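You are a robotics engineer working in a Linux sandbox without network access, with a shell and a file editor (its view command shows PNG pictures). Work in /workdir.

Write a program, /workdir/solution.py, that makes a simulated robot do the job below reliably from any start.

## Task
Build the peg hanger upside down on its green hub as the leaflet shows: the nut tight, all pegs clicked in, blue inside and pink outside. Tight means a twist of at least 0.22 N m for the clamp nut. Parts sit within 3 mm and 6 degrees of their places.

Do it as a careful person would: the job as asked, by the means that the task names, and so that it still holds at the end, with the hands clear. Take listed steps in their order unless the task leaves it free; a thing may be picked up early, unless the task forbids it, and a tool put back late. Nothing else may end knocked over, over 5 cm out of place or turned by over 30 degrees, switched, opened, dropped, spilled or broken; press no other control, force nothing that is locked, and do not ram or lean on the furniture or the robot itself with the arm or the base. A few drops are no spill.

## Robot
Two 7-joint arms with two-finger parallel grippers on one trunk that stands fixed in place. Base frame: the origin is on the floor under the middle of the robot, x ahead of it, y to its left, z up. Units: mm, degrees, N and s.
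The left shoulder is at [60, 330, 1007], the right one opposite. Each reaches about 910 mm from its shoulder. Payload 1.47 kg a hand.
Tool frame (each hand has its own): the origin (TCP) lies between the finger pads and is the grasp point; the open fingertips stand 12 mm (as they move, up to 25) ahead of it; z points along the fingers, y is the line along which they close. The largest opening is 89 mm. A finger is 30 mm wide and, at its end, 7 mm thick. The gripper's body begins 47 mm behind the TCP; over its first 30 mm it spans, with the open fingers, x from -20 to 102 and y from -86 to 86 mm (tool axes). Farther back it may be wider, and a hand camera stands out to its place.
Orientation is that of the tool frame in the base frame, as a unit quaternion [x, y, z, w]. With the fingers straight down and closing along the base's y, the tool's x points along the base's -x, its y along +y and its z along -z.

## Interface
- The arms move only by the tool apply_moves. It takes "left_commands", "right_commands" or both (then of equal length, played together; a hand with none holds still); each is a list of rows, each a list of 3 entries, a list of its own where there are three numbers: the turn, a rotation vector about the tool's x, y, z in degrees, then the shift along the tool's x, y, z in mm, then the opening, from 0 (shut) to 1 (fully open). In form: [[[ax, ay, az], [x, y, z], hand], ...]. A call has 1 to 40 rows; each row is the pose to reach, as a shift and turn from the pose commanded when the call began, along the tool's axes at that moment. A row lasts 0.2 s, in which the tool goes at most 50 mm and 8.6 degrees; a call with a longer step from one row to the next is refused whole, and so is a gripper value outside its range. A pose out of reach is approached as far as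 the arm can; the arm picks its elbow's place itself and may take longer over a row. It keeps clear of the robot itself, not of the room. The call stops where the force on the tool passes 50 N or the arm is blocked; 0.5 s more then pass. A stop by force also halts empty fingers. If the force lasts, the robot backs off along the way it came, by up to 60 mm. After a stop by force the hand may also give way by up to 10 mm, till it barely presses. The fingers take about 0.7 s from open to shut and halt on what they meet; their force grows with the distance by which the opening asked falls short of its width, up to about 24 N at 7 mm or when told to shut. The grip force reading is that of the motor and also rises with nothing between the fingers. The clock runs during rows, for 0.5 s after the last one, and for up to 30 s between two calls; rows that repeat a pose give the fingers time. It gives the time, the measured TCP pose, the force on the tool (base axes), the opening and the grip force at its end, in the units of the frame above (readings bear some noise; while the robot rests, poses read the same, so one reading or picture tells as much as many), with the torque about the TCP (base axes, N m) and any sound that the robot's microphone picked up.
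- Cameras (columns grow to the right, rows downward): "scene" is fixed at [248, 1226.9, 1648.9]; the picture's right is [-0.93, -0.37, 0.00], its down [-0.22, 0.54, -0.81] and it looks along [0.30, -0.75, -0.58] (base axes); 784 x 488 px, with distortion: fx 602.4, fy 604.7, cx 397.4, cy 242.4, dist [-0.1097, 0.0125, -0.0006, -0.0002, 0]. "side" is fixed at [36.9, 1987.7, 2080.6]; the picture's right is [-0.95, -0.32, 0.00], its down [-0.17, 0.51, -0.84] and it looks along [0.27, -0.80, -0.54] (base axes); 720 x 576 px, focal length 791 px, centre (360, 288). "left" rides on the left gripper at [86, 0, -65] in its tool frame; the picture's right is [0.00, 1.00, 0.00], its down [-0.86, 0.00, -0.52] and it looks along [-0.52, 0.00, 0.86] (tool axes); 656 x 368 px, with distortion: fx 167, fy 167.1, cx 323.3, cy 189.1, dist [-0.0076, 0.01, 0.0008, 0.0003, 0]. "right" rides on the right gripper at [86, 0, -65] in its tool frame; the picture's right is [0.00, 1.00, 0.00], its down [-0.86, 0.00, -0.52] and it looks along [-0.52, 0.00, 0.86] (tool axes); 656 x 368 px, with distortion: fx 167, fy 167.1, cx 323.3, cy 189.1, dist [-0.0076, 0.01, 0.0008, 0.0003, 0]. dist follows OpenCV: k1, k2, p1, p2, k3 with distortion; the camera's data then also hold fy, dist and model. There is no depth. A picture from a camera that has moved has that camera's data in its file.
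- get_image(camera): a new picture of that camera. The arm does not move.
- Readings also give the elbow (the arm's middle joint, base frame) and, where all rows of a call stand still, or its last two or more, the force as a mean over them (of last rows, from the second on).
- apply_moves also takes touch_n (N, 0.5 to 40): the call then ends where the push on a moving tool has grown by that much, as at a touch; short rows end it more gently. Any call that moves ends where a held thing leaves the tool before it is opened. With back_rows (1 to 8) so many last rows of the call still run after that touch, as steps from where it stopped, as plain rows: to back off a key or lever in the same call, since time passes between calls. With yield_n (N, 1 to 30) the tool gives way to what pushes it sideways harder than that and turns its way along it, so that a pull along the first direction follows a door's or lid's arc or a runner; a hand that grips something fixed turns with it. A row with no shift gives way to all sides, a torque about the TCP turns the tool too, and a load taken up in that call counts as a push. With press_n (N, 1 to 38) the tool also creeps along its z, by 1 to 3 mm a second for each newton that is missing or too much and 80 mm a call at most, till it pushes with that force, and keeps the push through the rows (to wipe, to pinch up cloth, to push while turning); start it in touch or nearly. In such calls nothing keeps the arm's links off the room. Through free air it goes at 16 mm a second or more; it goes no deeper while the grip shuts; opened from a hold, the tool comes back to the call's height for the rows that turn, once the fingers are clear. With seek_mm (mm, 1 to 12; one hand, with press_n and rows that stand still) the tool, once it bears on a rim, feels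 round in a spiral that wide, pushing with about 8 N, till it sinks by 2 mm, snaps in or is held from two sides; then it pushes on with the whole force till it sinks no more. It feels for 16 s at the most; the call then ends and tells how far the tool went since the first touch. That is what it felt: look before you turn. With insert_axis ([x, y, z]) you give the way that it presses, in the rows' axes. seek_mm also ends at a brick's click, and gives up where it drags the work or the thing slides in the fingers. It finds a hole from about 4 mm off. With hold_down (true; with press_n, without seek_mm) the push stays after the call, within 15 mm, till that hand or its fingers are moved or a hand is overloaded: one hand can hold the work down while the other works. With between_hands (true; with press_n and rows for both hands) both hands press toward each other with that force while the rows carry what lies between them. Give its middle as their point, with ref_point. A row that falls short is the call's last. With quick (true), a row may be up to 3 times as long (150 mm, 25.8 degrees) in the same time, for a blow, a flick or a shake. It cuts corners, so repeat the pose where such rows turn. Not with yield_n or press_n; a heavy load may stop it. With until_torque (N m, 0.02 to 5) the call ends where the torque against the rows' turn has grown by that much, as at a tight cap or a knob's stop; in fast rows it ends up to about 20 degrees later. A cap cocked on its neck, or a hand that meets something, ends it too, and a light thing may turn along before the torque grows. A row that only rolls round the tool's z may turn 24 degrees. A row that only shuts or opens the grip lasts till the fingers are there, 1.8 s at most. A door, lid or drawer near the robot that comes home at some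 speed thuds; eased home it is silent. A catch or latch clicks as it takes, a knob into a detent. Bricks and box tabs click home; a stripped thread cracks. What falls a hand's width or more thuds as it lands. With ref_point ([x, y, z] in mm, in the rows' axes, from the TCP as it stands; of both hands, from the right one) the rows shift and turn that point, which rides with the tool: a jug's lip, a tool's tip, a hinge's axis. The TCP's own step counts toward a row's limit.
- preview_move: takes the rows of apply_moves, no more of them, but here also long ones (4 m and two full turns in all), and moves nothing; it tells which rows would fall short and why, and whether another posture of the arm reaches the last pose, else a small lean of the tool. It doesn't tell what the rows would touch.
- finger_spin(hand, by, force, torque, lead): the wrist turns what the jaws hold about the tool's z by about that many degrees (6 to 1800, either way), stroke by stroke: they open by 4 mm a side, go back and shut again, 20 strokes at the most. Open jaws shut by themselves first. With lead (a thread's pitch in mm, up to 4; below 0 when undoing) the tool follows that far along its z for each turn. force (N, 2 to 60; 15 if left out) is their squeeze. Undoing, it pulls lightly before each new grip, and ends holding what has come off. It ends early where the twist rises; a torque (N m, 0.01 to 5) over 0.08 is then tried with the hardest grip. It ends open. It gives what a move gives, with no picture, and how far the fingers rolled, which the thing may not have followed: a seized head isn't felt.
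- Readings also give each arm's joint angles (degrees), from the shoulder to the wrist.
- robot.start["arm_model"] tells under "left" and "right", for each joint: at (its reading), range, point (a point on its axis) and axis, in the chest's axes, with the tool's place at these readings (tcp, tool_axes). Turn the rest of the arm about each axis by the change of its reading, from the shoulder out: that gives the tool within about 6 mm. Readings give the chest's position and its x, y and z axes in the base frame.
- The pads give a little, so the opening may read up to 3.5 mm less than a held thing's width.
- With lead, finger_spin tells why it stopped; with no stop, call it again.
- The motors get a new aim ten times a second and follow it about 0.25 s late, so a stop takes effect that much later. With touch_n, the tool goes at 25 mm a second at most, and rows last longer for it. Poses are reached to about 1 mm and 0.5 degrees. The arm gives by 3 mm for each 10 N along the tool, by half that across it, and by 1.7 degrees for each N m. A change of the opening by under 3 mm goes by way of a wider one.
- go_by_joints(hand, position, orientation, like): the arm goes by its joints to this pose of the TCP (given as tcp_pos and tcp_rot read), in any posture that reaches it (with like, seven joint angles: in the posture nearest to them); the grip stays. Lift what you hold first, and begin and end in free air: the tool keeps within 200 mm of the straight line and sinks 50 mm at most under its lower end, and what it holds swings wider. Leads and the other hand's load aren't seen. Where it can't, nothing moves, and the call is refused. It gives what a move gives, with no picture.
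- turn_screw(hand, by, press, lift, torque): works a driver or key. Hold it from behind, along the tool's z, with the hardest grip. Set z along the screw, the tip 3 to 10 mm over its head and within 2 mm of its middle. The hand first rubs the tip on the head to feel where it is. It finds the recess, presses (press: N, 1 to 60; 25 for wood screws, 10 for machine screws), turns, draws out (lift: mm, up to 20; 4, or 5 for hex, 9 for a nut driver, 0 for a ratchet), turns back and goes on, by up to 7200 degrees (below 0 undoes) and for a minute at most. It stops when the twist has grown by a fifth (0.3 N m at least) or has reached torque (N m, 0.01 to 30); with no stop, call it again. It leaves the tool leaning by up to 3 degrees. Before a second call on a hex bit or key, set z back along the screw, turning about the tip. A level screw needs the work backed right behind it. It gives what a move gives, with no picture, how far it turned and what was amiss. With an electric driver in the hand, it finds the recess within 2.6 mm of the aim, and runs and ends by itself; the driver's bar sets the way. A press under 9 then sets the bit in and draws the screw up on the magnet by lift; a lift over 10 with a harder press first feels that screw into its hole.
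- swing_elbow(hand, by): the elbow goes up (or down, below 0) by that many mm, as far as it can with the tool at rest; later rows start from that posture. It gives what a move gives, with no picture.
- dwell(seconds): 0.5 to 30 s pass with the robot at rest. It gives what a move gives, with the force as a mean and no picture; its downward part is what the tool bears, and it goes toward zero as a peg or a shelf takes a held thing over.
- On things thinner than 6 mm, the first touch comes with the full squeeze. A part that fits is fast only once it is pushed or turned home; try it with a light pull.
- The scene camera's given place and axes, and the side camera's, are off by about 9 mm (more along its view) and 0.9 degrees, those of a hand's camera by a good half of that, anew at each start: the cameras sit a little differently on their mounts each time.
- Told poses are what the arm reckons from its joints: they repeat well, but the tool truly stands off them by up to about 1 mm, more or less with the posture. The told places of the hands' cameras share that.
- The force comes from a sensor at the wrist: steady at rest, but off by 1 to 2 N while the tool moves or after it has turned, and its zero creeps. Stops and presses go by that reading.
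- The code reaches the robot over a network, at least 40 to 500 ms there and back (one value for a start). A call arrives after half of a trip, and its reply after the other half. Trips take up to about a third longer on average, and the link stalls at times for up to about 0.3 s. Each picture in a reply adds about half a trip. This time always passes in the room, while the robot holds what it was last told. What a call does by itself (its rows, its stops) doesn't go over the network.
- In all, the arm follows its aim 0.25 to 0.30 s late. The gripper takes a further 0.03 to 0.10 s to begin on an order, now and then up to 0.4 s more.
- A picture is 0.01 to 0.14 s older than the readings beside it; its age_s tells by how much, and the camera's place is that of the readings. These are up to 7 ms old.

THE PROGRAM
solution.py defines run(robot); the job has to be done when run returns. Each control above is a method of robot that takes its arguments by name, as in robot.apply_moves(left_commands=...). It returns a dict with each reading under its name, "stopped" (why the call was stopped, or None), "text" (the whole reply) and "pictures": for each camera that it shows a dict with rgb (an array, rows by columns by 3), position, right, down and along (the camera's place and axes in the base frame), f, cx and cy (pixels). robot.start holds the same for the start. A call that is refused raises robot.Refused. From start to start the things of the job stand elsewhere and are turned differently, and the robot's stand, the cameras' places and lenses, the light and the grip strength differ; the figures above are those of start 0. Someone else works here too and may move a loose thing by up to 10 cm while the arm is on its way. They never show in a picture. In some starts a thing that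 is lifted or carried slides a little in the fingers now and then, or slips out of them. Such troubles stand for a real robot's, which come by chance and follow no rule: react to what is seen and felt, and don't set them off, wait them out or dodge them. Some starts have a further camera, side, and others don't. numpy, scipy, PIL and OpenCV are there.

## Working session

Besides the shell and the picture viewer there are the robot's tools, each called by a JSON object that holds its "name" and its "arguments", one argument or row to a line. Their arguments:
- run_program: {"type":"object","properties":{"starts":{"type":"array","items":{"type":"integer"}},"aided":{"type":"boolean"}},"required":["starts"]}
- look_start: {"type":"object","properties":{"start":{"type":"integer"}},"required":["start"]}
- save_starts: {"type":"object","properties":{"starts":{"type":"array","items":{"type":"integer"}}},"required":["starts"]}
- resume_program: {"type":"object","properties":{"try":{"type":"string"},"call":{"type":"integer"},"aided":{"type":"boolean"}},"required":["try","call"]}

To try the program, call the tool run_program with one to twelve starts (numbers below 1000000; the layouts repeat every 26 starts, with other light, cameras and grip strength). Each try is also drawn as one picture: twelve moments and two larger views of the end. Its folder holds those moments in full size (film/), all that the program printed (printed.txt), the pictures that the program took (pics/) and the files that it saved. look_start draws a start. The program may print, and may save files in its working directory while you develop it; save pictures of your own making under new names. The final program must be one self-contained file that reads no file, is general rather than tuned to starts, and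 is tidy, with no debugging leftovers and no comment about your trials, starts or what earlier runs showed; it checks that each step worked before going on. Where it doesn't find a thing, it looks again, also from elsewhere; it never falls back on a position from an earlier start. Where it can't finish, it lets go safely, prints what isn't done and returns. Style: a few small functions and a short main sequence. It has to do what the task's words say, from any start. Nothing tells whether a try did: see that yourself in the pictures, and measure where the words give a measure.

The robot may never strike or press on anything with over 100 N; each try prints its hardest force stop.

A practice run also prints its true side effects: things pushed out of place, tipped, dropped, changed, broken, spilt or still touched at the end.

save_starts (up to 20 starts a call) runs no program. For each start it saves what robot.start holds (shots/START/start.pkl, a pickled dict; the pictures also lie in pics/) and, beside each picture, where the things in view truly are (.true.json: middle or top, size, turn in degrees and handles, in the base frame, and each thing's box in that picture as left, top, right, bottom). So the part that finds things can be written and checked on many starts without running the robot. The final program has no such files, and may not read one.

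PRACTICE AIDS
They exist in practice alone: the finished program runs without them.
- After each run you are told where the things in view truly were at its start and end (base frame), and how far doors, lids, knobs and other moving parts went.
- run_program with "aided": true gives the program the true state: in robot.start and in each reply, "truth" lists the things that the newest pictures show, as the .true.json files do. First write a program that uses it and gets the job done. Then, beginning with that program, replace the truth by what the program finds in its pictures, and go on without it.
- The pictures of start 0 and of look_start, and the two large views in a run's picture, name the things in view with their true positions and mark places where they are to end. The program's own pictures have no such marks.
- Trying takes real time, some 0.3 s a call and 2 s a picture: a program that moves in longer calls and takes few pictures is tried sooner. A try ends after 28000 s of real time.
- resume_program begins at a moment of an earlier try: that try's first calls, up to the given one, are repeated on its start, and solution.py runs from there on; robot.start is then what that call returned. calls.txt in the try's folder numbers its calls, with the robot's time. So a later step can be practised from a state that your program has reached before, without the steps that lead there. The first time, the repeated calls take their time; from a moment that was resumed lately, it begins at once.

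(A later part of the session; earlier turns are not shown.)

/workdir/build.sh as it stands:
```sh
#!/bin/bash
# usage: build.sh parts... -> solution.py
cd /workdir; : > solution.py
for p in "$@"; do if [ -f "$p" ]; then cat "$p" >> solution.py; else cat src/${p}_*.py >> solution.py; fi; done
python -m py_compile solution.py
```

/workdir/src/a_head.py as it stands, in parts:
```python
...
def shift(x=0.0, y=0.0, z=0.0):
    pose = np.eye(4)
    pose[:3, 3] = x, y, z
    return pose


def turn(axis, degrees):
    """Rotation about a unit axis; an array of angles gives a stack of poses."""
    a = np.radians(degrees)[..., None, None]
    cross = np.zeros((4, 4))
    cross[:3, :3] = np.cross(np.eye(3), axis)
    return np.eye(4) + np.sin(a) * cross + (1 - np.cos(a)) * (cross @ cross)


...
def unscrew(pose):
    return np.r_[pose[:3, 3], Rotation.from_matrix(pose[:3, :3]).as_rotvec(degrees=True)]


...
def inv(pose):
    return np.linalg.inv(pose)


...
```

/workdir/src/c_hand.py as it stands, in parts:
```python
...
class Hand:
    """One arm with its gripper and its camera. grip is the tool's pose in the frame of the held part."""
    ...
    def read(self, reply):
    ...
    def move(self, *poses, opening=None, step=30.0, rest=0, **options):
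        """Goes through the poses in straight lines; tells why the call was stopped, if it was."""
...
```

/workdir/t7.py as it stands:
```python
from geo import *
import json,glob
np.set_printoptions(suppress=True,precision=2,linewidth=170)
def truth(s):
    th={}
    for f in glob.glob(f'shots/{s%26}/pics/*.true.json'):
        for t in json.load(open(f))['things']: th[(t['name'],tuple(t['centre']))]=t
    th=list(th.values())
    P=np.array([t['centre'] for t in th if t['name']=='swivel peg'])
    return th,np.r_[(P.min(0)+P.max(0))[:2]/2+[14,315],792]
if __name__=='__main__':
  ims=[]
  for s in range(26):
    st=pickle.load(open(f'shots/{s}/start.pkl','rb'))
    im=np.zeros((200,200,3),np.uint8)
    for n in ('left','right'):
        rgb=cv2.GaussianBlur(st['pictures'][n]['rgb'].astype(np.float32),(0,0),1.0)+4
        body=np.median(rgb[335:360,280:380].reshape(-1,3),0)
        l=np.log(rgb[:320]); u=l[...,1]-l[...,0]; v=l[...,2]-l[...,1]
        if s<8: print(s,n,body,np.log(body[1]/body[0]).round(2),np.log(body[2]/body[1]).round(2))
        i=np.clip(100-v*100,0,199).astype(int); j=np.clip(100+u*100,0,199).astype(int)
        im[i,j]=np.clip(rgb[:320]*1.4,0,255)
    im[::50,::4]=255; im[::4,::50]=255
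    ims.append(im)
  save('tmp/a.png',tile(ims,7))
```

```bash
cd /workdir; cat src/h_steps.py tmp/spy.py tmp/drop.py rep.py t41.py t33.py
```

```text
# ---------------------------------------------------------------- steps

TIGHT, PITCH = 0.3, 1.25


def take(bench, pick):
    """Takes a last look at a part, grasps it and lifts it into free air."""
    hand, part, kind = pick.hand, pick.part, KINDS[pick.part.kind]
    bench.travel(hand, shift(z=RISE) @ pick.route[0], shift(z=kind.hover) @ pick.route[0], opening=pick.opening)
    seen, met = measure([bench.hide(hand.picture(), part)], part.pose, part.kind, kind.spread)
    note("last look", part.kind, unscrew(inv(part.pose) @ seen), met, part=seen, kind=part.kind)
    if not is_there(met):
        raise Trouble(f"the {part.name} isn't where it was")
    route, part.pose = seen @ inv(part.pose) @ pick.route, seen
    if hand.move(shift(z=kind.hover - 8) @ route[0], route[0], step=4, touch_n=5):
        raise Trouble("the fingers met something on their way down")
    hand.move(opening=0)
    if abs(hand.width - kind.width) > 3.5:
        hand.move(opening=max(pick.opening, hand.width + 10))
        raise Trouble(f"the fingers didn't get hold of the {part.name}")
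    hand.held, hand.grip = part, pick.grip @ screw(unscrew(inv(route[0]) @ hand.pose) * [1, 0, 1, 0, 1, 0])
    if hand.move(*route[1:], step=10):
        raise Trouble(f"the {part.name} caught on something")


def let_go(hand):
    kind, hand.held = KINDS[hand.held.kind], None
    hand.move(opening=kind.opening)
    hand.move(shift(z=kind.clear) @ hand.pose, step=15)


def check_grip(bench, hand, picture):
    """Measures anew how the held part sits between the pads."""
    part, pads, picture = hand.held, hand.pose @ shift(z=15), bench.hide(picture, hand.held)
    if part.kind == "arm":
        guesses = [part.pose @ shift(way) for way in (0, -6, 6)] + [pads @ turn(Y, dip) @ inv(pads) @ part.pose for dip in both_ways(5, 10, 15)]
        seen, met = best_fit([picture], guesses, part.kind, (3, 1, 1, 0, 1, 1), pads)
        note("in hand", unscrew(inv(pads) @ seen @ inv(part.pose) @ pads), met, part=seen, kind="arm")
        hand.grip, part.pose = inv(seen) @ hand.pose, seen
    else:
        note("in hand", part.kind, part=part.pose, kind=part.kind)


def sight(bench, hand, tool, target):
    """The nearest pose over the tool's goal from which the camera sees past the fingers to a target."""
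    def lean(points):
        return bearing((points - place(CAMERA))[..., [2, 0]] * [1, -1])

    tops, body = bench.heights(hand.held), hand.body()
    for up, back in sorted(itertools.product((25, 40, 55, 90), range(0, 61, 10)), key=sum):
        poses = np.array([shift(*-way * ring(bearing(tool[:3, 0]))[:2], up) @ tool for way in (back, 0)])
        if (lean(apply(inv(poses[0]), target)) < lean(body[body[:, 2] > -46]).min() - 5
                and hand.reaches(poses).all() and tops.room(poses, body) > 3):
            return poses
    return [shift(z=KINDS[hand.held.kind].clear) @ tool] * 2


def aim_at_hub(bench, hand, goal, offset):
    """Brings the held part just over its goal and measures both; gives the tool's pose that would seat it."""
    kind, tool = KINDS[hand.held.kind], goal.host.pose @ offset @ hand.grip
    bench.travel(hand, shift(z=kind.clear) @ tool, shift(z=min(kind.clear, 20)) @ tool)
    picture = hand.picture()
    check_grip(bench, hand, picture)
    hub, met = measure([bench.hide(picture, goal.host)], goal.host.pose, "hub", (0.7, 0.7, 0, 0, 0, 0))
    note("host", unscrew(inv(goal.host.pose) @ hub), met)
    return hub @ offset @ hand.grip


def aim_at_socket(bench, hand, goal, offset):
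    """Measures a socket from close by and brings the held peg over it; gives the tool's pose that would seat it."""
    socket = goal.host.pose @ goal.offset
    look, above = sight(bench, hand, goal.host.pose @ offset @ hand.grip, apply(socket, STEM * Z))
    bench.travel(hand, look)
    picture = hand.picture()
    check_grip(bench, hand, picture)
    seen, met = best_fit([bench.hide(picture, goal.host)], [socket @ shift(y=way) for way in (0, 3, -3, 6, -6)], "socket", (2, 2, 0, 0, 0, 0))
    note("socket", unscrew(inv(socket) @ seen), met, place(look) - place(goal.host.pose @ offset @ hand.grip))
    if met[0] > 0.5:
        goal.host.pose = seen @ inv(goal.offset)
    tool = goal.host.pose @ offset @ hand.grip
    hand.move(above, shift(z=15) @ tool, step=10)
    return tool


def over(hand, tool):
    return hand.pose[2, 3] - tool[2, 3]


def seat_arm(bench, hand, goal, offset):
    """Lowers the arm's root hole onto its pin."""
    tool = aim_at_hub(bench, hand, goal, offset)
    hand.move(shift(z=14) @ tool, shift(z=-1) @ tool, step=2, touch_n=3)
    if over(hand, tool) > 2.5:
        hand.press(3, seek_mm=3)
    if over(hand, tool) > 2.5:
        return False
    hand.move(tool, step=1)
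    return True


def seat_nut(bench, hand, goal, offset):
    """Sets the nut on the stud and screws it down till it is tight."""
    tool = aim_at_hub(bench, hand, goal, offset)
    hand.move(shift(z=14) @ tool, tool, step=2, touch_n=3)
    if over(hand, tool) > 10.5:
        hand.press(3, seek_mm=3)
    if over(hand, tool) > 10.5:
        return False
    nut, hand.held, way, stopped = hand.held, None, over(hand, tool), None
    while way > -8 and not stopped:
        reply = hand.robot.finger_spin(hand=hand.name, by=720, force=20, torque=TIGHT, lead=PITCH)
        stopped, way = hand.read(reply), way - PITCH * reply["fingers rolled"] / 360
    if way > 3 or "rose to the torque" not in hand.text:
        raise Trouble("the nut doesn't come down tight")
    hand.held = nut
    return True


def seat_peg(bench, hand, goal, offset):
    """Pushes the peg into its socket till it clicks."""
    tool = aim_at_socket(bench, hand, goal, offset)
    hand.move(shift(z=11) @ tool, shift(z=-5) @ tool, step=1, touch_n=5)
    if "snap" not in hand.text and over(hand, tool) > 4:
        hand.press(4, seek_mm=3)
    for force in (7, 12):
        if "snap" not in hand.text and over(hand, tool) < 4:
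            hand.press(force, rest=5)
    return "snap" in hand.text


SEAT = {"arm": seat_arm, "nut": seat_nut, "blue": seat_peg, "pink": seat_peg}


def set_aside(bench, hand, goals=()):
    """Puts the held part down, a peg into the rack, where it can be taken with a better grip."""
    part, spot = hand.held, free_spot(bench, hand, goals)
    if spot is None:
        raise Trouble(f"there is no room to put the {part.name} down")
    bench.travel(hand, shift(z=RISE) @ spot @ hand.grip, shift(z=20) @ spot @ hand.grip)
    check_grip(bench, hand, hand.picture())
    tool = spot @ hand.grip
    hand.move(shift(z=13) @ tool, shift(z=-6) @ tool, step=2, touch_n=3)
    if part.kind in SOCKETS and over(hand, tool) > 4:
        hand.press(3, seek_mm=5)
    part.pose = spot
    let_go(hand)


def sits(bench, part, pictures):
    """Measures a mounted part, which may have turned a little with the hub; tells whether it is in its place."""
    if part.kind == "nut":
        return from_above(pictures, apply(part.pose, place(SPOKES @ shift(28, 0, 4))), "green").mean() > 0.4
    hub = bench.hub.pose
    guesses = hub @ turn(Z, [0, 2.5, -2.5]) @ inv(hub) @ part.pose
    spread = (1, 1, 1, 0, 0, 1) if part.kind == "arm" else (1, 1, 0, 0, 0, 0)
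    seen, met = best_fit([bench.hide(picture, part) for picture in pictures], guesses, part.kind, spread)
    note("sits", part.kind, len(pictures), unscrew(inv(part.pose) @ seen), met, part=seen, kind=part.kind)
    if not is_there(met) or seen[2, 3] > part.pose[2, 3] + 3.5:
        return False
    part.pose = shift(z=part.pose[2, 3] - seen[2, 3]) @ seen
    return True


def inspect(bench, parts):
    """Looks at mounted parts from several sides; those that aren't in their places count as loose again."""
    for views in CHECK_VIEWS:
        hand = min(bench.hands, key=lambda hand: apart(hand.pose, bench.hub.pose))
        pictures = [bench.view(hand, place(bench.hub.pose), *view) for view in views]
        parts = [part for part in parts if not sits(bench, part, pictures)]
        if not parts:
            return
    for part in parts:
        part.mounted = False
    raise Trouble(f"a {parts[0].name} isn't in its place")


def deliver(bench, hand, goal, offset):
    """Seats the held part at its goal, lets go and looks whether it sits there."""
    part = hand.held
    for _ in range(3):
        if SEAT[part.kind](bench, hand, goal, offset):
            part.pose, part.mounted = goal.host.pose @ offset, True
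            let_go(hand)
            return sits(bench, part, [hand.picture()]) or inspect(bench, [part])
        hand.move(shift(z=20) @ hand.pose, step=10)
    raise Trouble(f"the {part.name} doesn't go into its place")


def empty_hands(bench):
    for hand in bench.hands:
        if hand.held:
            try:
                set_aside(bench, hand)
            except Trouble as trouble:
                print(f"While putting a part down: {trouble}.")


def mount(bench, name, goals):
    """Fills all the goals with loose parts of one kind."""
    for _ in range(len(goals) + 7):
        mounted = [part for part in bench.parts if part.mounted]
        vacant = [goal for goal in goals if not any(part.kind == name and apart(part.pose, goal.host.pose @ goal.offset) < 14 for part in mounted)]
        try:
            if not vacant:
                return inspect(bench, mounted)
            pick, goal, offset = next_move(bench, name, vacant)
            note("PLAN", name, pick=pick, goal=None if offset is None else goal.host.pose @ offset)
            take(bench, pick)
            if offset is None:
                set_aside(bench, pick.hand, vacant)
            else:
                deliver(bench, pick.hand, goal, offset)
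        except Trouble as trouble:
            print(f"Looking again: {trouble}.")
            note("TROUBLE", trouble)
            empty_hands(bench)
            bench.survey()
            note("survey", parts=bench.parts)
    raise Trouble(f"a {NAMES[name]} couldn't be fitted")


def build(bench):
    bench.survey(bench.find_hub())
    note("survey", unscrew(bench.hub.pose), [hand.mount for hand in bench.hands], parts=bench.parts)
    mount(bench, "arm", [Goal(bench.hub, spoke @ shift(PIN_RADIUS), [(0, 0)]) for spoke in SPOKES])
    arms = [part for part in bench.parts if part.mounted]
    mount(bench, "nut", [Goal(bench.hub, shift(z=ARM_TOP), [(abs(yaw) / 90, yaw) for yaw in range(-180, 180, 15)])])
    turns = [(abs(yaw) / 3, yaw + side) for yaw in both_ways(0, 20, 45, 70) for side in (0, 180)]
    for colour, along in SOCKETS.items():
        mount(bench, colour, [Goal(arm, shift(along, 0, BOSS_TOP - STEM), turns) for arm in arms])


def run(robot):
    bench = Bench(robot)
    try:
        build(bench)
        print("The peg hanger is built.")
    except (Trouble, robot.Refused) as trouble:
        missing = {name: count - sum(part.mounted and part.kind == name for part in bench.parts) for name, count in COUNTS.items()}
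        print(f"Stopped: {trouble}. Not fitted:", ", ".join(f"{count} x {NAMES[name]}" for name, count in missing.items() if count))
        empty_hands(bench)
    bench.park(*bench.hands)

import pickle, time as _time, traceback
np.set_printoptions(suppress=True, precision=1, linewidth=200)
class Spy:
    """dev only: logs every call"""
    KNOWN = ('t:', 'left_', 'right_', 'chest', 'left joints', 'right joints')
    def __init__(s, robot):
        s.robot, s.start, s.n, s.out, s.pics, s.Refused = robot, robot.start, 0, open('trace.txt', 'w'), [], robot.Refused
        s.clock = _time.process_time(); s.truth = None; s.states = []; s.last = robot.start
    def note(s, *a): print('   #', *a, file=s.out, flush=True)
    def __getattr__(s, name):
        def call(**k):
            cpu = _time.process_time() - s.clock
            hand = k.get('hand') or k.get('camera') or ('left' if 'left_commands' in k else 'right')
            rows = k.get(hand + '_commands')
            opts = {a: np.round(b, 2).tolist() for a, b in k.items() if a not in ('hand', 'camera', 'orientation', 'like', 'insert_axis', 'position') and 'commands' not in a}
            try: r = getattr(s.robot, name)(**k)
            except Exception as e:
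                print('REFUSED', name, hand, k.get('position'), opts, e, file=s.out, flush=True); raise
            s.n += 1
            if name == 'get_image':
                s.truth = r.get('truth')
                s.pics.append(dict(n=s.n, hand=hand, pic=r['pictures'][hand], truth=r.get('truth'), state=_state()))
                print(s.n, 'pic', hand, len(s.pics) - 1, f'cpu {cpu:.1f}' if cpu > 1 else '', file=s.out, flush=True)
            else:
                extra = [l.split('; the commanded')[0].replace('the force on the tool changed by as much as was asked', 'TOUCH')[:200] for l in r['text'].split('\n') if not l.startswith(s.KNOWN)]
                if name == 'go_by_joints':
                    dj = np.array(r[hand + '_joint angles']) - k['like']
                    if abs(dj).max() > 4: extra.append(f'JOINTS {dj.round().tolist()}')
                print(s.n, r.get('t'), name[:5], hand[0], f'{len(rows)}r' if rows else '', opts or '', r.get(hand + '_tcp_pos'), 'F', r.get(hand + '_ft_force'), 'w', r.get(hand + '_grip_width'), extra or '', f'cpu {cpu:.1f}' if cpu > 1 else '', file=s.out, flush=True)
            s.clock = _time.process_time()
            return r
        return call
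BENCH = []
_init = Bench.__init__
def _init2(s, robot): _init(s, robot); BENCH.append(s)
Bench.__init__ = _init2
def _state():
    if not BENCH: return None
    b = BENCH[0]
    return dict(hub=b.hub and b.hub.pose, table=b.table, parts=[(p.kind, p.pose.copy(), p.mounted) for p in b.parts],
                hands=[dict(pose=h.pose, width=h.width, mount=h.mount, balance=h.balance, grip=h.grip, held=b.parts.index(h.held) if h.held in b.parts else None) for h in b.hands])
def _err(pose, kind):
    if not SPY.truth: return ''
    name, c = {'arm': ('hanger arm', (66.5, 0, 7)), 'nut': ('clamp nut', (0, 0, 11))}.get(kind, ('swivel peg', (0, 0, 40.3)))
    c = apply(pose, c); th = [t for t in SPY.truth if t['name'] == name]
    if not th: return 'no truth'
    t = min(th, key=lambda t: np.linalg.norm(c - t['centre']))
    return f"ERR {c - t['centre']} yaw {(bearing(pose[:3, 0]) - t.get('yaw', 0) + 180) % 360 - 180:.1f} tilt {t.get('tilt')}"
def note(*a, part=None, kind=None, pick=None, goal=None, parts=None):
    a = [np.round(x, 2).tolist() if isinstance(x, np.ndarray) else x for x in a]
    if part is not None: a.append(_err(part, kind))
    if pick is not None:
        k = KINDS[pick.part.kind]; g = pick.grip; f = g @ shift(z=k.back)
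        a += [pick.hand.name, 'at', place(pick.part.pose), 'grip', place(f), 'tilt', round(np.degrees(np.arcsin(g[0, 2]))), 'side', int(g[0, 0] < 0) * 180, 'slant', unscrew(pick.route[0] @ inv(pick.part.pose @ g))[3:], 'exit', place(pick.route[2]) - place(pick.route[1]), 'goal', None if goal is None else np.r_[place(goal), bearing(goal[:3, 0])]]
    if parts is not None: a += ['\n     ' + '; '.join(f"{p.kind} {np.r_[place(p.pose)[:2], bearing(p.pose[:3, 0])].round().astype(int).tolist()}" for p in parts if not p.mounted)]
    SPY.note(*a)
_run = run
def run(robot):
    global SPY
    SPY = Spy(robot)
    try: _run(SPY)
    except Exception: SPY.note(traceback.format_exc()); raise
    finally:
        if BENCH: pickle.dump(dict(fixed=BENCH[0].fixed.astype(np.float32), tall=getattr(BENCH[0], 'tall', None), outline=BENCH[0].outline), open('fixed.pkl', 'wb'))
        pickle.dump(SPY.pics, open('pics.pkl', 'wb'))

def _truth(bench):
    return SPY.robot.get_image(camera="scene")["truth"] + SPY.robot.get_image(camera="left")["truth"] + SPY.robot.get_image(camera="right")["truth"]

def drop_somewhere(bench, hand, goal_tool, rng):
    """dev only: lets the held part fall at a random point of its way"""
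    part = hand.held
    if rng.random() < 0.3:
        hand.move(shift(z=-rng.uniform(0, 55)) @ hand.pose)
        where, hand.held = "lift", None
        hand.move(shift(z=20) @ hand.pose, opening=hand.width + 25, step=10)
    else:
        tops = bench.heights(part)
        for height in min(hand.pose[2, 3], goal_tool[2, 3]) + np.arange(0, 400, 15):
            start = hand.raised(hand.pose, height)
            way = np.linspace(hand.solve(start, hand.joints)[0][0], hand.solve(hand.raised(goal_tool, height))[0][0], 50)
            if tops.room(hand.forward(way)[0], hand.body()) > 18:
                break
        hand.move(start)
        k = int(rng.integers(1, 42))
        hand.swing(way[k])
        ahead = hand.forward(way[k + 8:k + 9])[0][0]
        where, hand.held = f"swing {k}", None
        hand.move(ahead, opening=hand.width + 25, step=30)
    hand.move(rest=4)
    return where

def build(bench):
    bench.survey(bench.find_hub())
    rng = np.random.default_rng(int(abs(SPY.start["left_tcp_pos"][0] * 10 + SPY.start["right_tcp_pos"][1] * 1000)))
    turns = [(0, 0), (0, 180)]
    G = {"arm": [Goal(bench.hub, spoke @ shift(PIN_RADIUS), [(0, 0)]) for spoke in SPOKES],
         "nut": [Goal(bench.hub, shift(z=ARM_TOP), [(abs(yaw) / 90, yaw) for yaw in range(-180, 180, 15)])],
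         **{c: [Goal(bench.hub, spoke @ shift(PIN_RADIUS + a, 0, 5), turns) for spoke in SPOKES] for c, a in SOCKETS.items()}}
    log = []
    for name, count in (("arm", 4), ("nut", 1), ("blue", 3), ("pink", 3)):
        for _ in range(count):
            try:
                goal = G[name].pop(int(rng.integers(len(G[name]))))
                pick, goal, offset = next_move(bench, name, [goal])
                take(bench, pick)
                hand, part = pick.hand, pick.part
                before = SPY.robot.get_image(camera=hand.name)["truth"] + _truth(bench)
                tool = shift(z=KINDS[name].clear) @ goal.host.pose @ (goal.offset if offset is None else offset) @ hand.grip
                if not hand.reaches(tool)[0]:
                    tool = shift(*(place(tool) + place(hand.pose)) / 2 - place(hand.pose)) @ hand.pose
                where = drop_somewhere(bench, hand, tool, rng)
                bench.parts.remove(part)
                bench.park(hand)
                new = [t for t in _truth(bench) if all(t["centre"] != o["centre"] for o in before)]
                tname = {"arm": "hanger arm", "nut": "clamp nut"}.get(name, "swivel peg")
                new = [t for t in new if t["name"] == tname]
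                if not new:
                    note("DROP", name, where, "not seen"); continue
                t = min(new, key=lambda t: np.linalg.norm(np.array(t["centre"])[:2] - place(part.pose)[:2]))
                c = np.array(t["centre"])
                note("DROP", name, where, (c - place(bench.hub.pose))[:2].round(), "z", c[2], "tilt", t["tilt"], "yaw", t["yaw"], t["foot_top_z"])
                bench.fixed = np.r_[bench.fixed, solid((-50, 50, -50, 50, 0, 0)) + [c[0], c[1], t["foot_top_z"][1]]] if t["foot_top_z"][1] > 800 else bench.fixed
                if c[2] > 700 and (t["tilt"] > 3 or c[2] > {"arm": 728, "nut": 732}.get(name, 770)):
                    near = min(bench.hands, key=lambda h: np.linalg.norm(c - h.shoulder))
                    first = len(SPY.pics)
                    for view in ((-90, 170, 25), (0, 170, 0), (0, 170, 35), (90, 170, 25)):
                        bench.view(near, c, *view)
                    log.append((name, t, first))
            except Trouble as trouble:
                note("TROUBLE", trouble)
                for hand in bench.hands:
                    hand.held = None
                    hand.move(opening=50)
    first = len(SPY.pics)
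    for views in TABLE_VIEWS:
        for hand in bench.hands:
            for x, y, yaw, *view in views:
                bench.view(hand, place(bench.hub.pose) + [x, y * hand.side, -JIG_HEIGHT], yaw * hand.side, *view)
    pickle.dump((log, first), open("drops.pkl", "wb"))
# replay helper: pictures of a run with the program's state at that moment
from dev import *
load_src(globals(),'a','b','c','d','e','f','g')
def note(*a,**k): pass
load_src(globals(),'h')
from off import overlay as _o
import off,time
class FH: pass
class Run:
    def __init__(s,name):
        s.dir='runs/'+name; s.P=pickle.load(open(s.dir+'/pics.pkl','rb')); s.F=pickle.load(open(s.dir+'/fixed.pkl','rb'))
        s.final=s.P[-1]['state']
    def at(s,i):
        p=s.P[i]; st=p['state']; k=int(p['hand']=='right'); h=FH(); h.__dict__.update(st['hands'][k]); h.name=p['hand']
        h.balance,h.mount=s.final['hands'][k]['balance'],s.final['hands'][k]['mount']
        b=Bench.__new__(Bench); b.hub=Part('hub',s.final['hub']); b.table=s.final['table']; b.fixed=s.F['fixed']; b.tall=s.F['tall']; b.outline=s.F['outline']; b.parts=[]
        for kind,pose,m in st['parts']: q=Part(kind,pose); q.mounted=m; b.parts.append(q)
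        h.held=None if h.held is None else b.parts[h.held]
        return b,h,Picture(p['pic'],h),p['truth']
def overlay(p,items,k=3,box=None,reach=1.2):
    off.PIECES,off.find_edges=PIECES,find_edges
    return _o(p,items,k,box,reach)
from rep import *
import sys,glob
def drops():
    for d in sorted(glob.glob('runs/021_*')):
        log,first=pickle.load(open(d+'/drops.pkl','rb'))
        if log: r=Run(d[5:])
        for k,t,i in log: yield d[9:],r,k,t,i
if __name__=='__main__':
  ims=[]
  for name,r,k,t,i in drops():
    if k not in sys.argv[1].split(): continue
    row=[]
    for j in (1,2) if len(sys.argv)<3 else range(4):
        p=r.at(i+j)[2]; c=p.project(np.array(t['centre'])).round().astype(int); w=55 if k in SOCKETS else 85
        im=np.pad(np.clip(p.rgb*1.3,0,255).astype(np.uint8),((200,200),(200,200),(0,0)))[c[1]+200-w:c[1]+200+w,c[0]+200-w:c[0]+200+w]
        row.append(cv2.resize(im,(220,220) if k in SOCKETS else (320,320),interpolation=cv2.INTER_CUBIC))
    im=np.hstack(row); cv2.putText(im,f"{name} {i} t{t['tilt']}",(3,14),0,.5,(255,255,0),1); ims.append(im)
  save('tmp/a.png',tile(ims[:24],4 if 'blue' in sys.argv[1] else 3))
# planner dry run on the state of a real run (after its first survey, re-surveyed offline)
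from rep import *
import t22,sys
def bench_from(name):
    r=Run(name); s=int(name.split('start')[1])%26
    A=[r.at(i) for i in list(range(4))+[4,5,10,11,12,17]+list(range(18,26))]; b0=A[-1][0]
    class R: start=pickle.load(open(f'shots/{s}/start.pkl','rb'))
    R.start.setdefault('stopped',None); R.start.setdefault('text','')
    b=Bench(R); b.set_hub(b0.hub.pose,[a[2] for a in A[:4]])
    global TABLE_VIEWS
    import rep; rep.TABLE_VIEWS[:]=[[]]
    b.survey([a[2] for a in A]); return b
if __name__=='__main__':
  for name in sys.argv[2:]:
    b=bench_from(name); t=time.time(); line=f'{name} {place(b.hub.pose)[:2].round()} {[len(b.loose(k)) for k in COUNTS]}'
    for k in list(COUNTS)[:int(sys.argv[1])]:
        goals=[Goal(*g) for g in t22.goals_of(b,k)]; line+=' |'
        for _ in range(9):
            if not goals: break
            try: pick,goal,off=next_move(b,k,goals)
            except Trouble as e: line+=' FAIL'; break
            line+=' '+t22.desc(pick); h=pick.hand
            if off is None:
                h.held,h.grip,h.pose=pick.part,pick.grip,pick.route[-1]; pick.part.pose=h.pose@inv(h.grip); p=free_spot(b,h,goals); h.held=None
                if p is None: line+='NOSPOT'; break
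                pick.part.pose=p; line+=f'>{(place(p)-place(b.hub.pose))[:2].round()}'
            else:
                pick.part.pose=goal.host.pose@off; pick.part.mounted=True; goals=[g for g in goals if g is not goal]
    print(line,f'{time.time()-t:.0f}s',flush=True)
```

```bash
cd /workdir; grep -H -i "TROUBLE" runs/01[5-9]*/trace.txt runs/020*/trace.txt | grep -v "isn't in its place" | sed 's/runs\///; s/\/trace.txt: *#//' | cut -c1-140 | head -80; ls runs | tail -40 | tr '\n' ' '
```

```text
015_start0 TROUBLE a part slipped out of the fingers
015_start0 TROUBLE the blue part isn't where it was
015_start0 TROUBLE the blue part isn't where it was
015_start0 TROUBLE the blue part isn't where it was
015_start0 TROUBLE the blue part isn't where it was
015_start0 TROUBLE the blue part isn't where it was
015_start0 TROUBLE the blue part isn't where it was
015_start0 TROUBLE the blue part isn't where it was
015_start0 TROUBLE the blue part isn't where it was
015_start0 TROUBLE the blue part isn't where it was
015_start0 TROUBLE the blue part isn't where it was
015_start0 TROUBLE the blue part isn't where it was
015_start0 TROUBLE the blue part isn't where it was
015_start0 TROUBLE the blue part isn't where it was
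015_start0 TROUBLE the blue part isn't where it was
015_start0 TROUBLE the blue part isn't where it was
016_start0 TROUBLE a part slipped out of the fingers
016_start0 TROUBLE the fingers didn't get hold of the pink part
016_start0 TROUBLE the pink part isn't where it was
016_start11 TROUBLE a part slipped out of the fingers
016_start12 TROUBLE no arm part is found within reach
016_start12 TROUBLE no arm part is found within reach
016_start12 TROUBLE no arm part is found within reach
016_start12 TROUBLE no arm part is found within reach
016_start12 TROUBLE no arm part is found within reach
016_start12 TROUBLE no arm part is found within reach
016_start12 TROUBLE no arm part is found within reach
016_start16 TROUBLE no arm part is found within reach
016_start16 TROUBLE no arm part is found within reach
016_start16 TROUBLE no arm part is found within reach
016_start16 TROUBLE no arm part is found within reach
016_start16 TROUBLE no arm part is found within reach
016_start16 TROUBLE no arm part is found within reach
016_start2 TROUBLE no arm part is found within reach
016_start2 TROUBLE no arm part is found within reach
016_start2 TROUBLE no arm part is found within reach
016_start2 TROUBLE no arm part is found within reach
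016_start2 TROUBLE no arm part is found within reach
016_start2 TROUBLE no arm part is found within reach
016_start20 TROUBLE the arm part isn't where it was
016_start23 TROUBLE no arm part is found within reach
016_start23 TROUBLE no arm part is found within reach
016_start23 TROUBLE no arm part is found within reach
016_start23 TROUBLE no arm part is found within reach
016_start23 TROUBLE no arm part is found within reach
016_start23 TROUBLE no arm part is found within reach
016_start3 TROUBLE no arm part is found within reach
016_start3 TROUBLE the arm part isn't where it was
016_start9 TROUBLE no arm part is found within reach
016_start9 TROUBLE no arm part is found within reach
016_start9 TROUBLE no arm part is found within reach
016_start9 TROUBLE no arm part is found within reach
018_start13 TROUBLE the hanger arm isn't where it was
018_start13 TROUBLE no clamp nut is found within reach
018_start13 TROUBLE no clamp nut is found within reach
018_start13 TROUBLE no clamp nut is found within reach
018_start13 TROUBLE no clamp nut is found within reach
018_start13 TROUBLE no clamp nut is found within reach
018_start13 TROUBLE no clamp nut is found within reach
018_start4 TROUBLE no clamp nut is found within reach
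018_start4 TROUBLE no clamp nut is found within reach
018_start4 TROUBLE no clamp nut is found within reach
018_start4 TROUBLE no clamp nut is found within reach
018_start4 TROUBLE no clamp nut is found within reach
018_start4 TROUBLE no clamp nut is found within reach
020_start14 TROUBLE the hanger arm isn't where it was
020_start15 TROUBLE the blue peg isn't where it was
020_start6 TROUBLE a part slipped out of the fingers
020_start6 TROUBLE a part slipped out of the fingers
020_start6 TROUBLE the clamp nut isn't where it was
020_start6 TROUBLE the clamp nut isn't where it was
020_start6 TROUBLE the clamp nut isn't where it was
020_start6 TROUBLE the clamp nut isn't where it was
020_start6 TROUBLE the clamp nut isn't where it was
020_start6 TROUBLE the clamp nut isn't where it was
020_start6 TROUBLE the clamp nut isn't where it was
020_start6 TROUBLE the clamp nut isn't where it was
013_start0 014_start0 015_start0 016_start0 016_start1 016_start11 016_start12 016_start16 016_start2 016_start20 016_start22 016_start23 016_start3 016_start7 016_start9 017_start7 018_start13 018_start4 019_start0 020_start10 020_start13 020_start14 020_start15 020_start17 020_start18 020_start19 020_start21 020_start4 020_start5 020_start6 020_start8 021_start27 021_start28 021_start30 021_start31 021_start34 021_start35 021_start43 021_start47 022_start1 
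```

```bash
cd /workdir; grep -n "finge" runs/020_start4/trace.txt | cut -c1-420; grep -n -i "finger_spin" runs/020_start4/calls.txt | head; cat dev.py | head -60
```

```text
274:238 422.3 finge l  {'by': 720, 'force': 20, 'torque': 0.3, 'lead': 1.25} [642.7, 0.7, 843.6] F [0.0, -0.2, 0.8] w 48.3 ['fingers rolled: 720.0', 'strokes: 5'] 
275:239 474.0 finge l  {'by': 720, 'force': 20, 'torque': 0.3, 'lead': 1.25} [643.2, 1.6, 845.5] F [0.2, 0.1, 0.6] w 48.3 ['fingers rolled: 720.0', 'strokes: 5'] 
276:240 525.1 finge l  {'by': 720, 'force': 20, 'torque': 0.3, 'lead': 1.25} [643.6, 1.2, 847.8] F [0.2, 0.2, 0.8] w 48.9 ['fingers rolled: 720.0', 'strokes: 5'] 
277:241 546.3 finge l  {'by': 720, 'force': 20, 'torque': 0.3, 'lead': 1.25} [643.3, 0.5, 848.4] F [0.1, 0.1, 0.2] w 48.3 ['fingers rolled: 10.0', 'strokes: 2', 'stopped: the twist at the wrist rose to the torque asked for'] 
238:238 422.3 s finger_spin
239:239 474.0 s finger_spin
240:240 525.1 s finger_spin
241:241 546.3 s finger_spin
import pickle,json,glob,numpy as np,cv2
np.set_printoptions(suppress=True,precision=2,linewidth=170)
from geo import save,tile
from t7 import truth
def load_src(g,*names):
    for n in names:
        for f in sorted(glob.glob(f'src/{n}_*.py')): exec(compile(open(f).read(),f,'exec'),g)
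def balance_of(rgb):
    b=np.median(rgb[335:360,280:380].reshape(-1,3),0); return b[1]/b
```

```bash
cd /workdir; sed -n 262,284p runs/020_start4/trace.txt | cut -c1-260; for s in 5 8 10 13 14 15; do grep -B2 "finge" runs/020_start$s/trace.txt | cut -c1-230 | sed 's/{.by.*1.25}//' | tail -6; echo; done
```

```text
229 pic left 44 
   # last look nut [-0.53, -0.39, 0.0, 0.0, 0.0, 0.0] [0.8, 0.88] ERR [-0.3 -1.   0.4] yaw 16.0 tilt 0
230 367.6 apply l 9r {'touch_n': 5} [518.4, -199.6, 752.1] F [0.0, 0.1, 0.0] w 45.9  
231 369.2 apply l 1r  [518.4, -199.6, 752.3] F [-0.1, 0.1, 0.1] w 32.4  
232 371.9 apply l 10r  [519.4, -198.4, 831.0] F [0.3, 0.0, -0.6] w 32.4  
233 373.2 apply l 2r  [518.6, -198.9, 874.9] F [0.1, 0.3, -0.9] w 32.4  
234 375.3 go_by l   [643.2, -1.6, 875.7] F [-0.1, 0.1, -0.3] w 32.4  
235 377.4 apply l 3r  [644.0, 0.8, 854.8] F [-0.3, 0.1, -0.3] w 32.4  
236 pic left 45 
   # in hand nut ERR [ 0.1 -0.2 -0.1] yaw 0.9 tilt 0
   # host [-0.24, 0.13, 0.0, 0.0, 0.0, 0.0] [0.22, 0.01, 0.0, 0.1, 0.0, 0.0]
237 380.0 apply l 9r {'touch_n': 3} [643.2, -0.1, 845.6] F [0.4, -0.4, 0.3] w 32.4 ['stopped in row 8 (left hand): TOUCH'] 
238 422.3 finge l  {'by': 720, 'force': 20, 'torque': 0.3, 'lead': 1.25} [642.7, 0.7, 843.6] F [0.0, -0.2, 0.8] w 48.3 ['fingers rolled: 720.0', 'strokes: 5'] 
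239 474.0 finge l  {'by': 720, 'force': 20, 'torque': 0.3, 'lead': 1.25} [643.2, 1.6, 845.5] F [0.2, 0.1, 0.6] w 48.3 ['fingers rolled: 720.0', 'strokes: 5'] 
240 525.1 finge l  {'by': 720, 'force': 20, 'torque': 0.3, 'lead': 1.25} [643.6, 1.2, 847.8] F [0.2, 0.2, 0.8] w 48.9 ['fingers rolled: 720.0', 'strokes: 5'] 
241 546.3 finge l  {'by': 720, 'force': 20, 'torque': 0.3, 'lead': 1.25} [643.3, 0.5, 848.4] F [0.1, 0.1, 0.2] w 48.3 ['fingers rolled: 10.0', 'strokes: 2', 'stopped: the twist at the wrist rose to the torque asked for'] 
242 547.8 apply l 1r  [643.3, 0.5, 848.4] F [0.4, 0.1, 0.2] w 45.6  
243 548.9 apply l 2r  [643.6, 0.6, 865.4] F [0.3, 0.0, 0.2] w 45.6  
244 pic left 46 
245 550.2 apply l 1r  [642.8, 0.5, 879.7] F [0.4, 0.3, -0.1] w 45.6  
246 551.9 go_by l   [641.9, 21.6, 872.6] F [0.2, 0.4, 0.2] w 45.6  
247 553.6 go_by l   [647.4, 38.6, 878.5] F [-0.3, 0.5, 0.4] w 45.6  
248 555.3 go_by l   [663.6, 54.8, 895.2] F [0.0, 0.7, 0.1] w 45.6  
   # host [-0.06, -0.28, 0.0, 0.0, 0.0, 0.0] [0.23, 0.02, 0.0, 0.04, 0.0, 0.02]
236 382.4 apply l 10r {'touch_n': 3} [542.4, 99.8, 844.1] F [0.0, 0.5, 0.0] w 34.0 ['stopped in row 8 (left hand): TOUCH'] 
237 424.1 finge l   [542.8, 99.8, 843.1] F [-1.5, 3.0, -2.7] w 50.8 ['fingers rolled: 720.0', 'strokes: 5'] 
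238 474.3 finge l   [543.1, 100.0, 841.7] F [-1.8, 3.2, -2.6] w 50.8 ['fingers rolled: 720.0', 'strokes: 5'] 
239 525.6 finge l   [542.5, 100.3, 842.0] F [-1.7, 3.1, -2.1] w 50.8 ['fingers rolled: 720.0', 'strokes: 5'] 
240 539.7 finge l   [542.8, 100.2, 842.4] F [-1.5, 2.4, -1.7] w 50.8 ['fingers rolled: 28.0', 'strokes: 2', 'stopped: the twist at the wrist rose to the torque asked for'] 

232 358.1 apply l 9r {'touch_n': 3} [543.6, 49.5, 850.9] F [-0.3, 0.7, 0.2] w 33.2 ['stopped in row 4 (left hand): TOUCH'] 
233 362.0 apply l 3r {'press_n': 3, 'seek_mm': 3} [543.0, 50.3, 843.9] F [-0.2, 0.6, 0.4] w 33.2 ['the left tool went since the first touch: [-0.7, 0.8, -6.9]', 'stopped in row 3 (left hand): it sank and bears again, or is held fr
234 404.0 finge l   [542.8, 50.5, 842.0] F [-0.9, 0.9, 3.5] w 50.0 ['fingers rolled: 720.0', 'strokes: 5'] 
235 454.3 finge l   [543.2, 50.7, 841.8] F [-1.1, 0.5, 3.0] w 49.2 ['fingers rolled: 720.0', 'strokes: 5'] 
236 504.6 finge l   [543.3, 51.1, 841.0] F [-1.2, 0.7, 3.3] w 49.2 ['fingers rolled: 720.0', 'strokes: 5'] 
237 517.1 finge l   [543.3, 51.1, 841.1] F [-1.2, 0.7, 3.5] w 50.0 ['fingers rolled: 11.0', 'strokes: 2', 'stopped: the twist at the wrist rose to the torque asked for'] 

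   # host [0.09, 0.46, 0.0, 0.0, 0.0, -0.0] [0.26, 0.0, 0.0, 0.0, 0.0, 0.0]
232 379.4 apply l 10r {'touch_n': 3} [594.1, -49.9, 844.6] F [0.2, -0.1, 0.0] w 32.8 ['stopped in row 7 (left hand): TOUCH'] 
233 420.7 finge l   [593.5, -48.9, 842.1] F [0.6, 0.5, 0.4] w 49.1 ['fingers rolled: 720.0', 'strokes: 5'] 
234 470.5 finge l   [593.7, -49.4, 840.0] F [0.3, 0.9, 0.5] w 49.1 ['fingers rolled: 720.0', 'strokes: 5'] 
235 520.3 finge l   [593.4, -48.8, 838.6] F [0.4, 0.8, 0.6] w 49.1 ['fingers rolled: 720.0', 'strokes: 5'] 
236 540.7 finge l   [593.9, -49.1, 838.8] F [-0.1, 0.4, 0.1] w 49.5 ['fingers rolled: 10.0', 'strokes: 2', 'stopped: the twist at the wrist rose to the torque asked for'] 

   # host [0.07, -0.97, 0.0, 0.0, 0.0, 0.0] [0.28, 0.12, 0.0, 0.0, 0.0, 0.0]
251 449.5 apply l 9r {'touch_n': 3} [642.5, 149.7, 845.4] F [0.1, 0.3, 0.4] w 33.3 ['stopped in row 7 (left hand): TOUCH'] 
252 491.8 finge l   [643.1, 149.9, 844.8] F [1.2, -2.5, 6.6] w 49.6 ['fingers rolled: 720.0', 'strokes: 5'] 
253 542.9 finge l   [642.9, 151.1, 843.7] F [1.2, -2.4, 6.8] w 48.8 ['fingers rolled: 720.0', 'strokes: 5'] 
254 594.4 finge l   [643.6, 150.6, 843.1] F [1.2, -2.5, 6.9] w 48.8 ['fingers rolled: 720.0', 'strokes: 5'] 
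255 616.0 finge l   [643.4, 150.1, 843.2] F [0.1, 0.1, 0.1] w 48.8 ['fingers rolled: 10.0', 'strokes: 2', 'stopped: the twist at the wrist rose to the torque asked for'] 

   # host [0.5, 0.25, 0.0, 0.0, 0.0, -0.0] [0.26, 0.03, 0.0, 0.0, 0.0, 0.0]
301 496.9 apply l 11r {'touch_n': 3} [642.7, -50.0, 845.2] F [-0.1, 0.5, 0.1] w 34.0 ['stopped in row 8 (left hand): TOUCH'] 
302 539.3 finge l   [642.1, -50.1, 843.5] F [-0.5, 0.0, -0.8] w 50.8 ['fingers rolled: 720.0', 'strokes: 5'] 
303 590.2 finge l   [642.9, -50.5, 843.0] F [-0.1, 0.2, -0.2] w 50.8 ['fingers rolled: 720.0', 'strokes: 5'] 
304 641.4 finge l   [642.7, -50.5, 841.7] F [-0.7, 0.1, -0.3] w 50.8 ['fingers rolled: 720.0', 'strokes: 5'] 
305 663.7 finge l   [642.9, -50.6, 841.9] F [-0.1, 0.3, -0.2] w 50.4 ['fingers rolled: 10.0', 'strokes: 2', 'stopped: the twist at the wrist rose to the torque asked for'] 

   # host [0.78, -0.55, 0.0, 0.0, 0.0, 0.0] [0.27, 0.01, 0.0, 0.0, 0.0, 0.0]
231 361.6 apply r 9r {'touch_n': 3} [643.7, -49.4, 844.1] F [-0.4, 0.0, 0.2] w 33.6 ['stopped in row 8 (right hand): TOUCH'] 
232 414.1 finge r   [643.1, -49.7, 842.2] F [-0.2, 0.3, 0.0] w 50.8 ['fingers rolled: 720.0', 'strokes: 6'] 
233 465.0 finge r   [642.9, -49.6, 840.7] F [-0.2, 0.0, -0.3] w 50.8 ['fingers rolled: 720.0', 'strokes: 6'] 
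234 515.9 finge r   [642.9, -48.7, 842.2] F [-0.2, -0.3, -0.6] w 50.8 ['fingers rolled: 720.0', 'strokes: 6'] 
235 528.6 finge r   [642.8, -48.9, 842.0] F [-0.3, -0.4, -0.2] w 50.8 ['fingers rolled: 11.0', 'strokes: 2', 'stopped: the twist at the wrist rose to the torque asked for'] 
```

```bash
cd /workdir; cat > tmp/torque.py <<'EOF'

def run(robot):
    hand = Hand(robot, "left")
    def tr():
        t = robot.get_image(camera="left")["truth"]
        nut = [x["yaw"] for x in t if x["name"] == "clamp nut"]
        return nut, sorted(round(x["yaw"] % 72, 1) for x in t if x["name"] == "hanger arm"), [x["yaw"] for x in t if "hub" in x["name"]]
    hand.opening = 48
    hand.move(shift(z=-10) @ hand.pose, step=3)
    print("start", tr())
    hand.move(opening=0)
    base = hand.pose.copy()
    r = robot.dwell(seconds=1); print("shut", hand.width, r["left_ft_torque"], tr())
    for a in ANGLES:
        hand.move(base @ turn(Z, a), step=3)
        r = robot.dwell(seconds=0.5); hand.read(r)
        print(a, round(unscrew(inv(base) @ hand.pose)[5], 1), r["left_ft_torque"][2], hand.width, tr(), [l for l in r["text"].split("\n") if "heard" in l])
ANGLES = [2, 4, 5, 6, 7, 8, 9, 10, 11, 12, 6, 2, 0, -2, -4, -5, -6, -7, -8, -9, -10, -12, -14, -17, -20, -25, -30]
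EOF
./build.sh a b c d tmp/torque.py
```

```text
(no output)
```

{"name": "resume_program", "arguments": {
  "try": "020_start4",
  "call": 241,
  "aided": true
}}

```text
start 4: the program ran to its end; ended at 616 s after 86 calls; force stops 0; side effects: ph knob is still touched; picture: runs/023_start4/film.png
truly, at the start (base frame, mm): hanger arm middle [574.0, 166.0, 727.0], turned -161.0 degrees; hanger arm middle [802.0, 331.0, 727.0], turned -113.0 degrees; hanger arm middle [784.0, 102.0, 727.0], turned 129.0 degrees; hanger arm middle [461.0, 100.0, 727.0], turned -99.0 degrees; hanger arm middle [683.0, 301.0, 727.0], turned -97.0 degrees; swivel peg middle [532.0, -285.0, 767.0], turned 0.0 degrees; swivel peg middle [580.0, -285.0, 767.0], turned 0.0 degrees; swivel peg middle [628.0, -345.0, 767.0], turned 0.0 degrees; swivel peg middle [676.0, -285.0, 767.0], turned 0.0 degrees; swivel peg middle [532.0, -345.0, 767.0], turned 0.0 degrees; swivel peg middle [724.0, -345.0, 767.0], turned 0.0 degrees; swivel peg middle [628.0, -285.0, 767.0], turned 0.0 degrees; swivel peg middle [724.0, -285.0, 767.0], turned 0.0 degrees; swivel peg middle [676.0, -345.0, 767.0], turned 0.0 degrees; swivel peg middle [580.0, -345.0, 767.0], turned 0.0 degrees; clamp nut middle [519.0, -198.0, 731.0], turned -16.0 degrees
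truly, at the end (base frame, mm): hanger arm middle [676.0, -88.0, 801.0], turned -69.0 degrees; hanger arm middle [566.0, 53.0, 801.0], turned 146.0 degrees; hanger arm middle [570.0, -58.0, 801.0], turned -141.0 degrees; hanger arm middle [737.0, 3.0, 801.0], turned 3.0 degrees; hanger arm middle [669.0, 89.0, 801.0], turned 74.0 degrees; swivel peg middle [532.0, -285.0, 767.0], turned 0.0 degrees; swivel peg middle [580.0, -285.0, 767.0], turned 0.0 degrees; swivel peg middle [628.0, -345.0, 767.0], turned 0.0 degrees; swivel peg middle [676.0, -285.0, 767.0], turned 0.0 degrees; swivel peg middle [532.0, -345.0, 767.0], turned 0.0 degrees; swivel peg middle [724.0, -345.0, 767.0], turned 0.0 degrees; swivel peg middle [628.0, -285.0, 767.0], turned 0.0 degrees; swivel peg middle [724.0, -285.0, 767.0], turned 0.0 degrees; swivel peg middle [676.0, -345.0, 767.0], turned 0.0 degrees; swivel peg middle [580.0, -345.0, 767.0], turned 0.0 degrees; clamp nut middle [643.0, 0.0, 817.0], turned -24.0 degrees
start ([-19.0], [2.0, 2.0, 3.0, 3.0, 3.0], [])
shut 32.4 [0.05, -0.01, -0.02] ([-19.0], [2.0, 2.0, 2.0, 3.0, 3.0], [])
2 1.6 0.01 32.4 ([-21.0], [0.0, 0.0, 1.0, 2.0, 2.0], []) []
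4 3.4 0.52 32.4 ([-23.0], [0.0, 0.0, 1.0, 1.0, 1.0], []) []
5 4.8 0.51 32.4 ([-24.0], [0.0, 0.0, 1.0, 1.0, 1.0], []) []
6 5.8 0.58 32.4 ([-24.0], [0.0, 0.0, 1.0, 1.0, 1.0], []) []
7 6.9 0.61 32.4 ([-25.0], [0.0, 0.0, 1.0, 1.0, 1.0], []) []
8 8.1 0.63 32.4 ([-26.0], [0.0, 0.0, 1.0, 1.0, 1.0], []) []
9 9.1 0.58 32.7 ([-27.0], [0.0, 0.0, 1.0, 1.0, 1.0], []) []
10 10.0 0.69 32.7 ([-28.0], [0.0, 0.0, 1.0, 1.0, 1.0], []) []
11 11.0 0.6 32.7 ([-28.0], [0.0, 0.0, 1.0, 1.0, 1.0], []) []
12 12.1 0.54 32.7 ([-28.0], [0.0, 0.0, 1.0, 1.0, 1.0], []) []
6 7.4 -0.24 32.4 ([-26.0], [2.0, 2.0, 3.0, 3.0, 3.0], []) []
2 2.7 -0.54 32.7 ([-25.0], [2.0, 2.0, 3.0, 3.0, 3.0], []) []
0 -0.1 -0.47 33.3 ([-25.0], [2.0, 2.0, 3.0, 3.0, 3.0], []) []
-2 -2.1 -0.51 33.3 ([-25.0], [2.0, 2.0, 3.0, 3.0, 3.0], []) []
-4 -3.9 -0.46 33.6 ([-25.0], [2.0, 2.0, 3.0, 3.0, 3.0], []) []
-5 -5.1 -0.42 33.6 ([-25.0], [2.0, 2.0, 3.0, 3.0, 3.0], []) []
-6 -5.8 -0.43 33.6 ([-25.0], [2.0, 2.0, 3.0, 3.0, 3.0], []) []
-7 -7.1 -0.4 33.6 ([-24.0], [2.0, 2.0, 3.0, 3.0, 3.0], []) []
-8 -8.1 -0.41 33.6 ([-24.0], [2.0, 2.0, 3.0, 3.0, 3.0], []) []
-9 -9.3 -0.41 33.9 ([-24.0], [2.0, 2.0, 3.0, 3.0, 3.0], []) []
-10 -9.9 -0.39 33.9 ([-24.0], [2.0, 2.0, 3.0, 3.0, 3.0], []) []
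-12 -12.0 -0.35 33.9 ([-24.0], [2.0, 2.0, 3.0, 3.0, 3.0], []) []
-14 -14.1 -0.27 33.9 ([-24.0], [2.0, 2.0, 3.0, 3.0, 3.0], []) []
-17 -17.2 -0.28 33.9 ([-24.0], [2.0, 2.0, 3.0, 3.0, 3.0], []) []
-20 -19.9 -0.23 33.6 ([-24.0], [2.0, 2.0, 3.0, 3.0, 3.0], []) []
-25 -25.2 -0.13 33.3 ([-24.0], [2.0, 2.0, 3.0, 3.0, 3.0], []) []
-30 -30.1 -0.1 32.7 ([-24.0], [2.0, 2.0, 3.0, 3.0, 3.0], []) []
```

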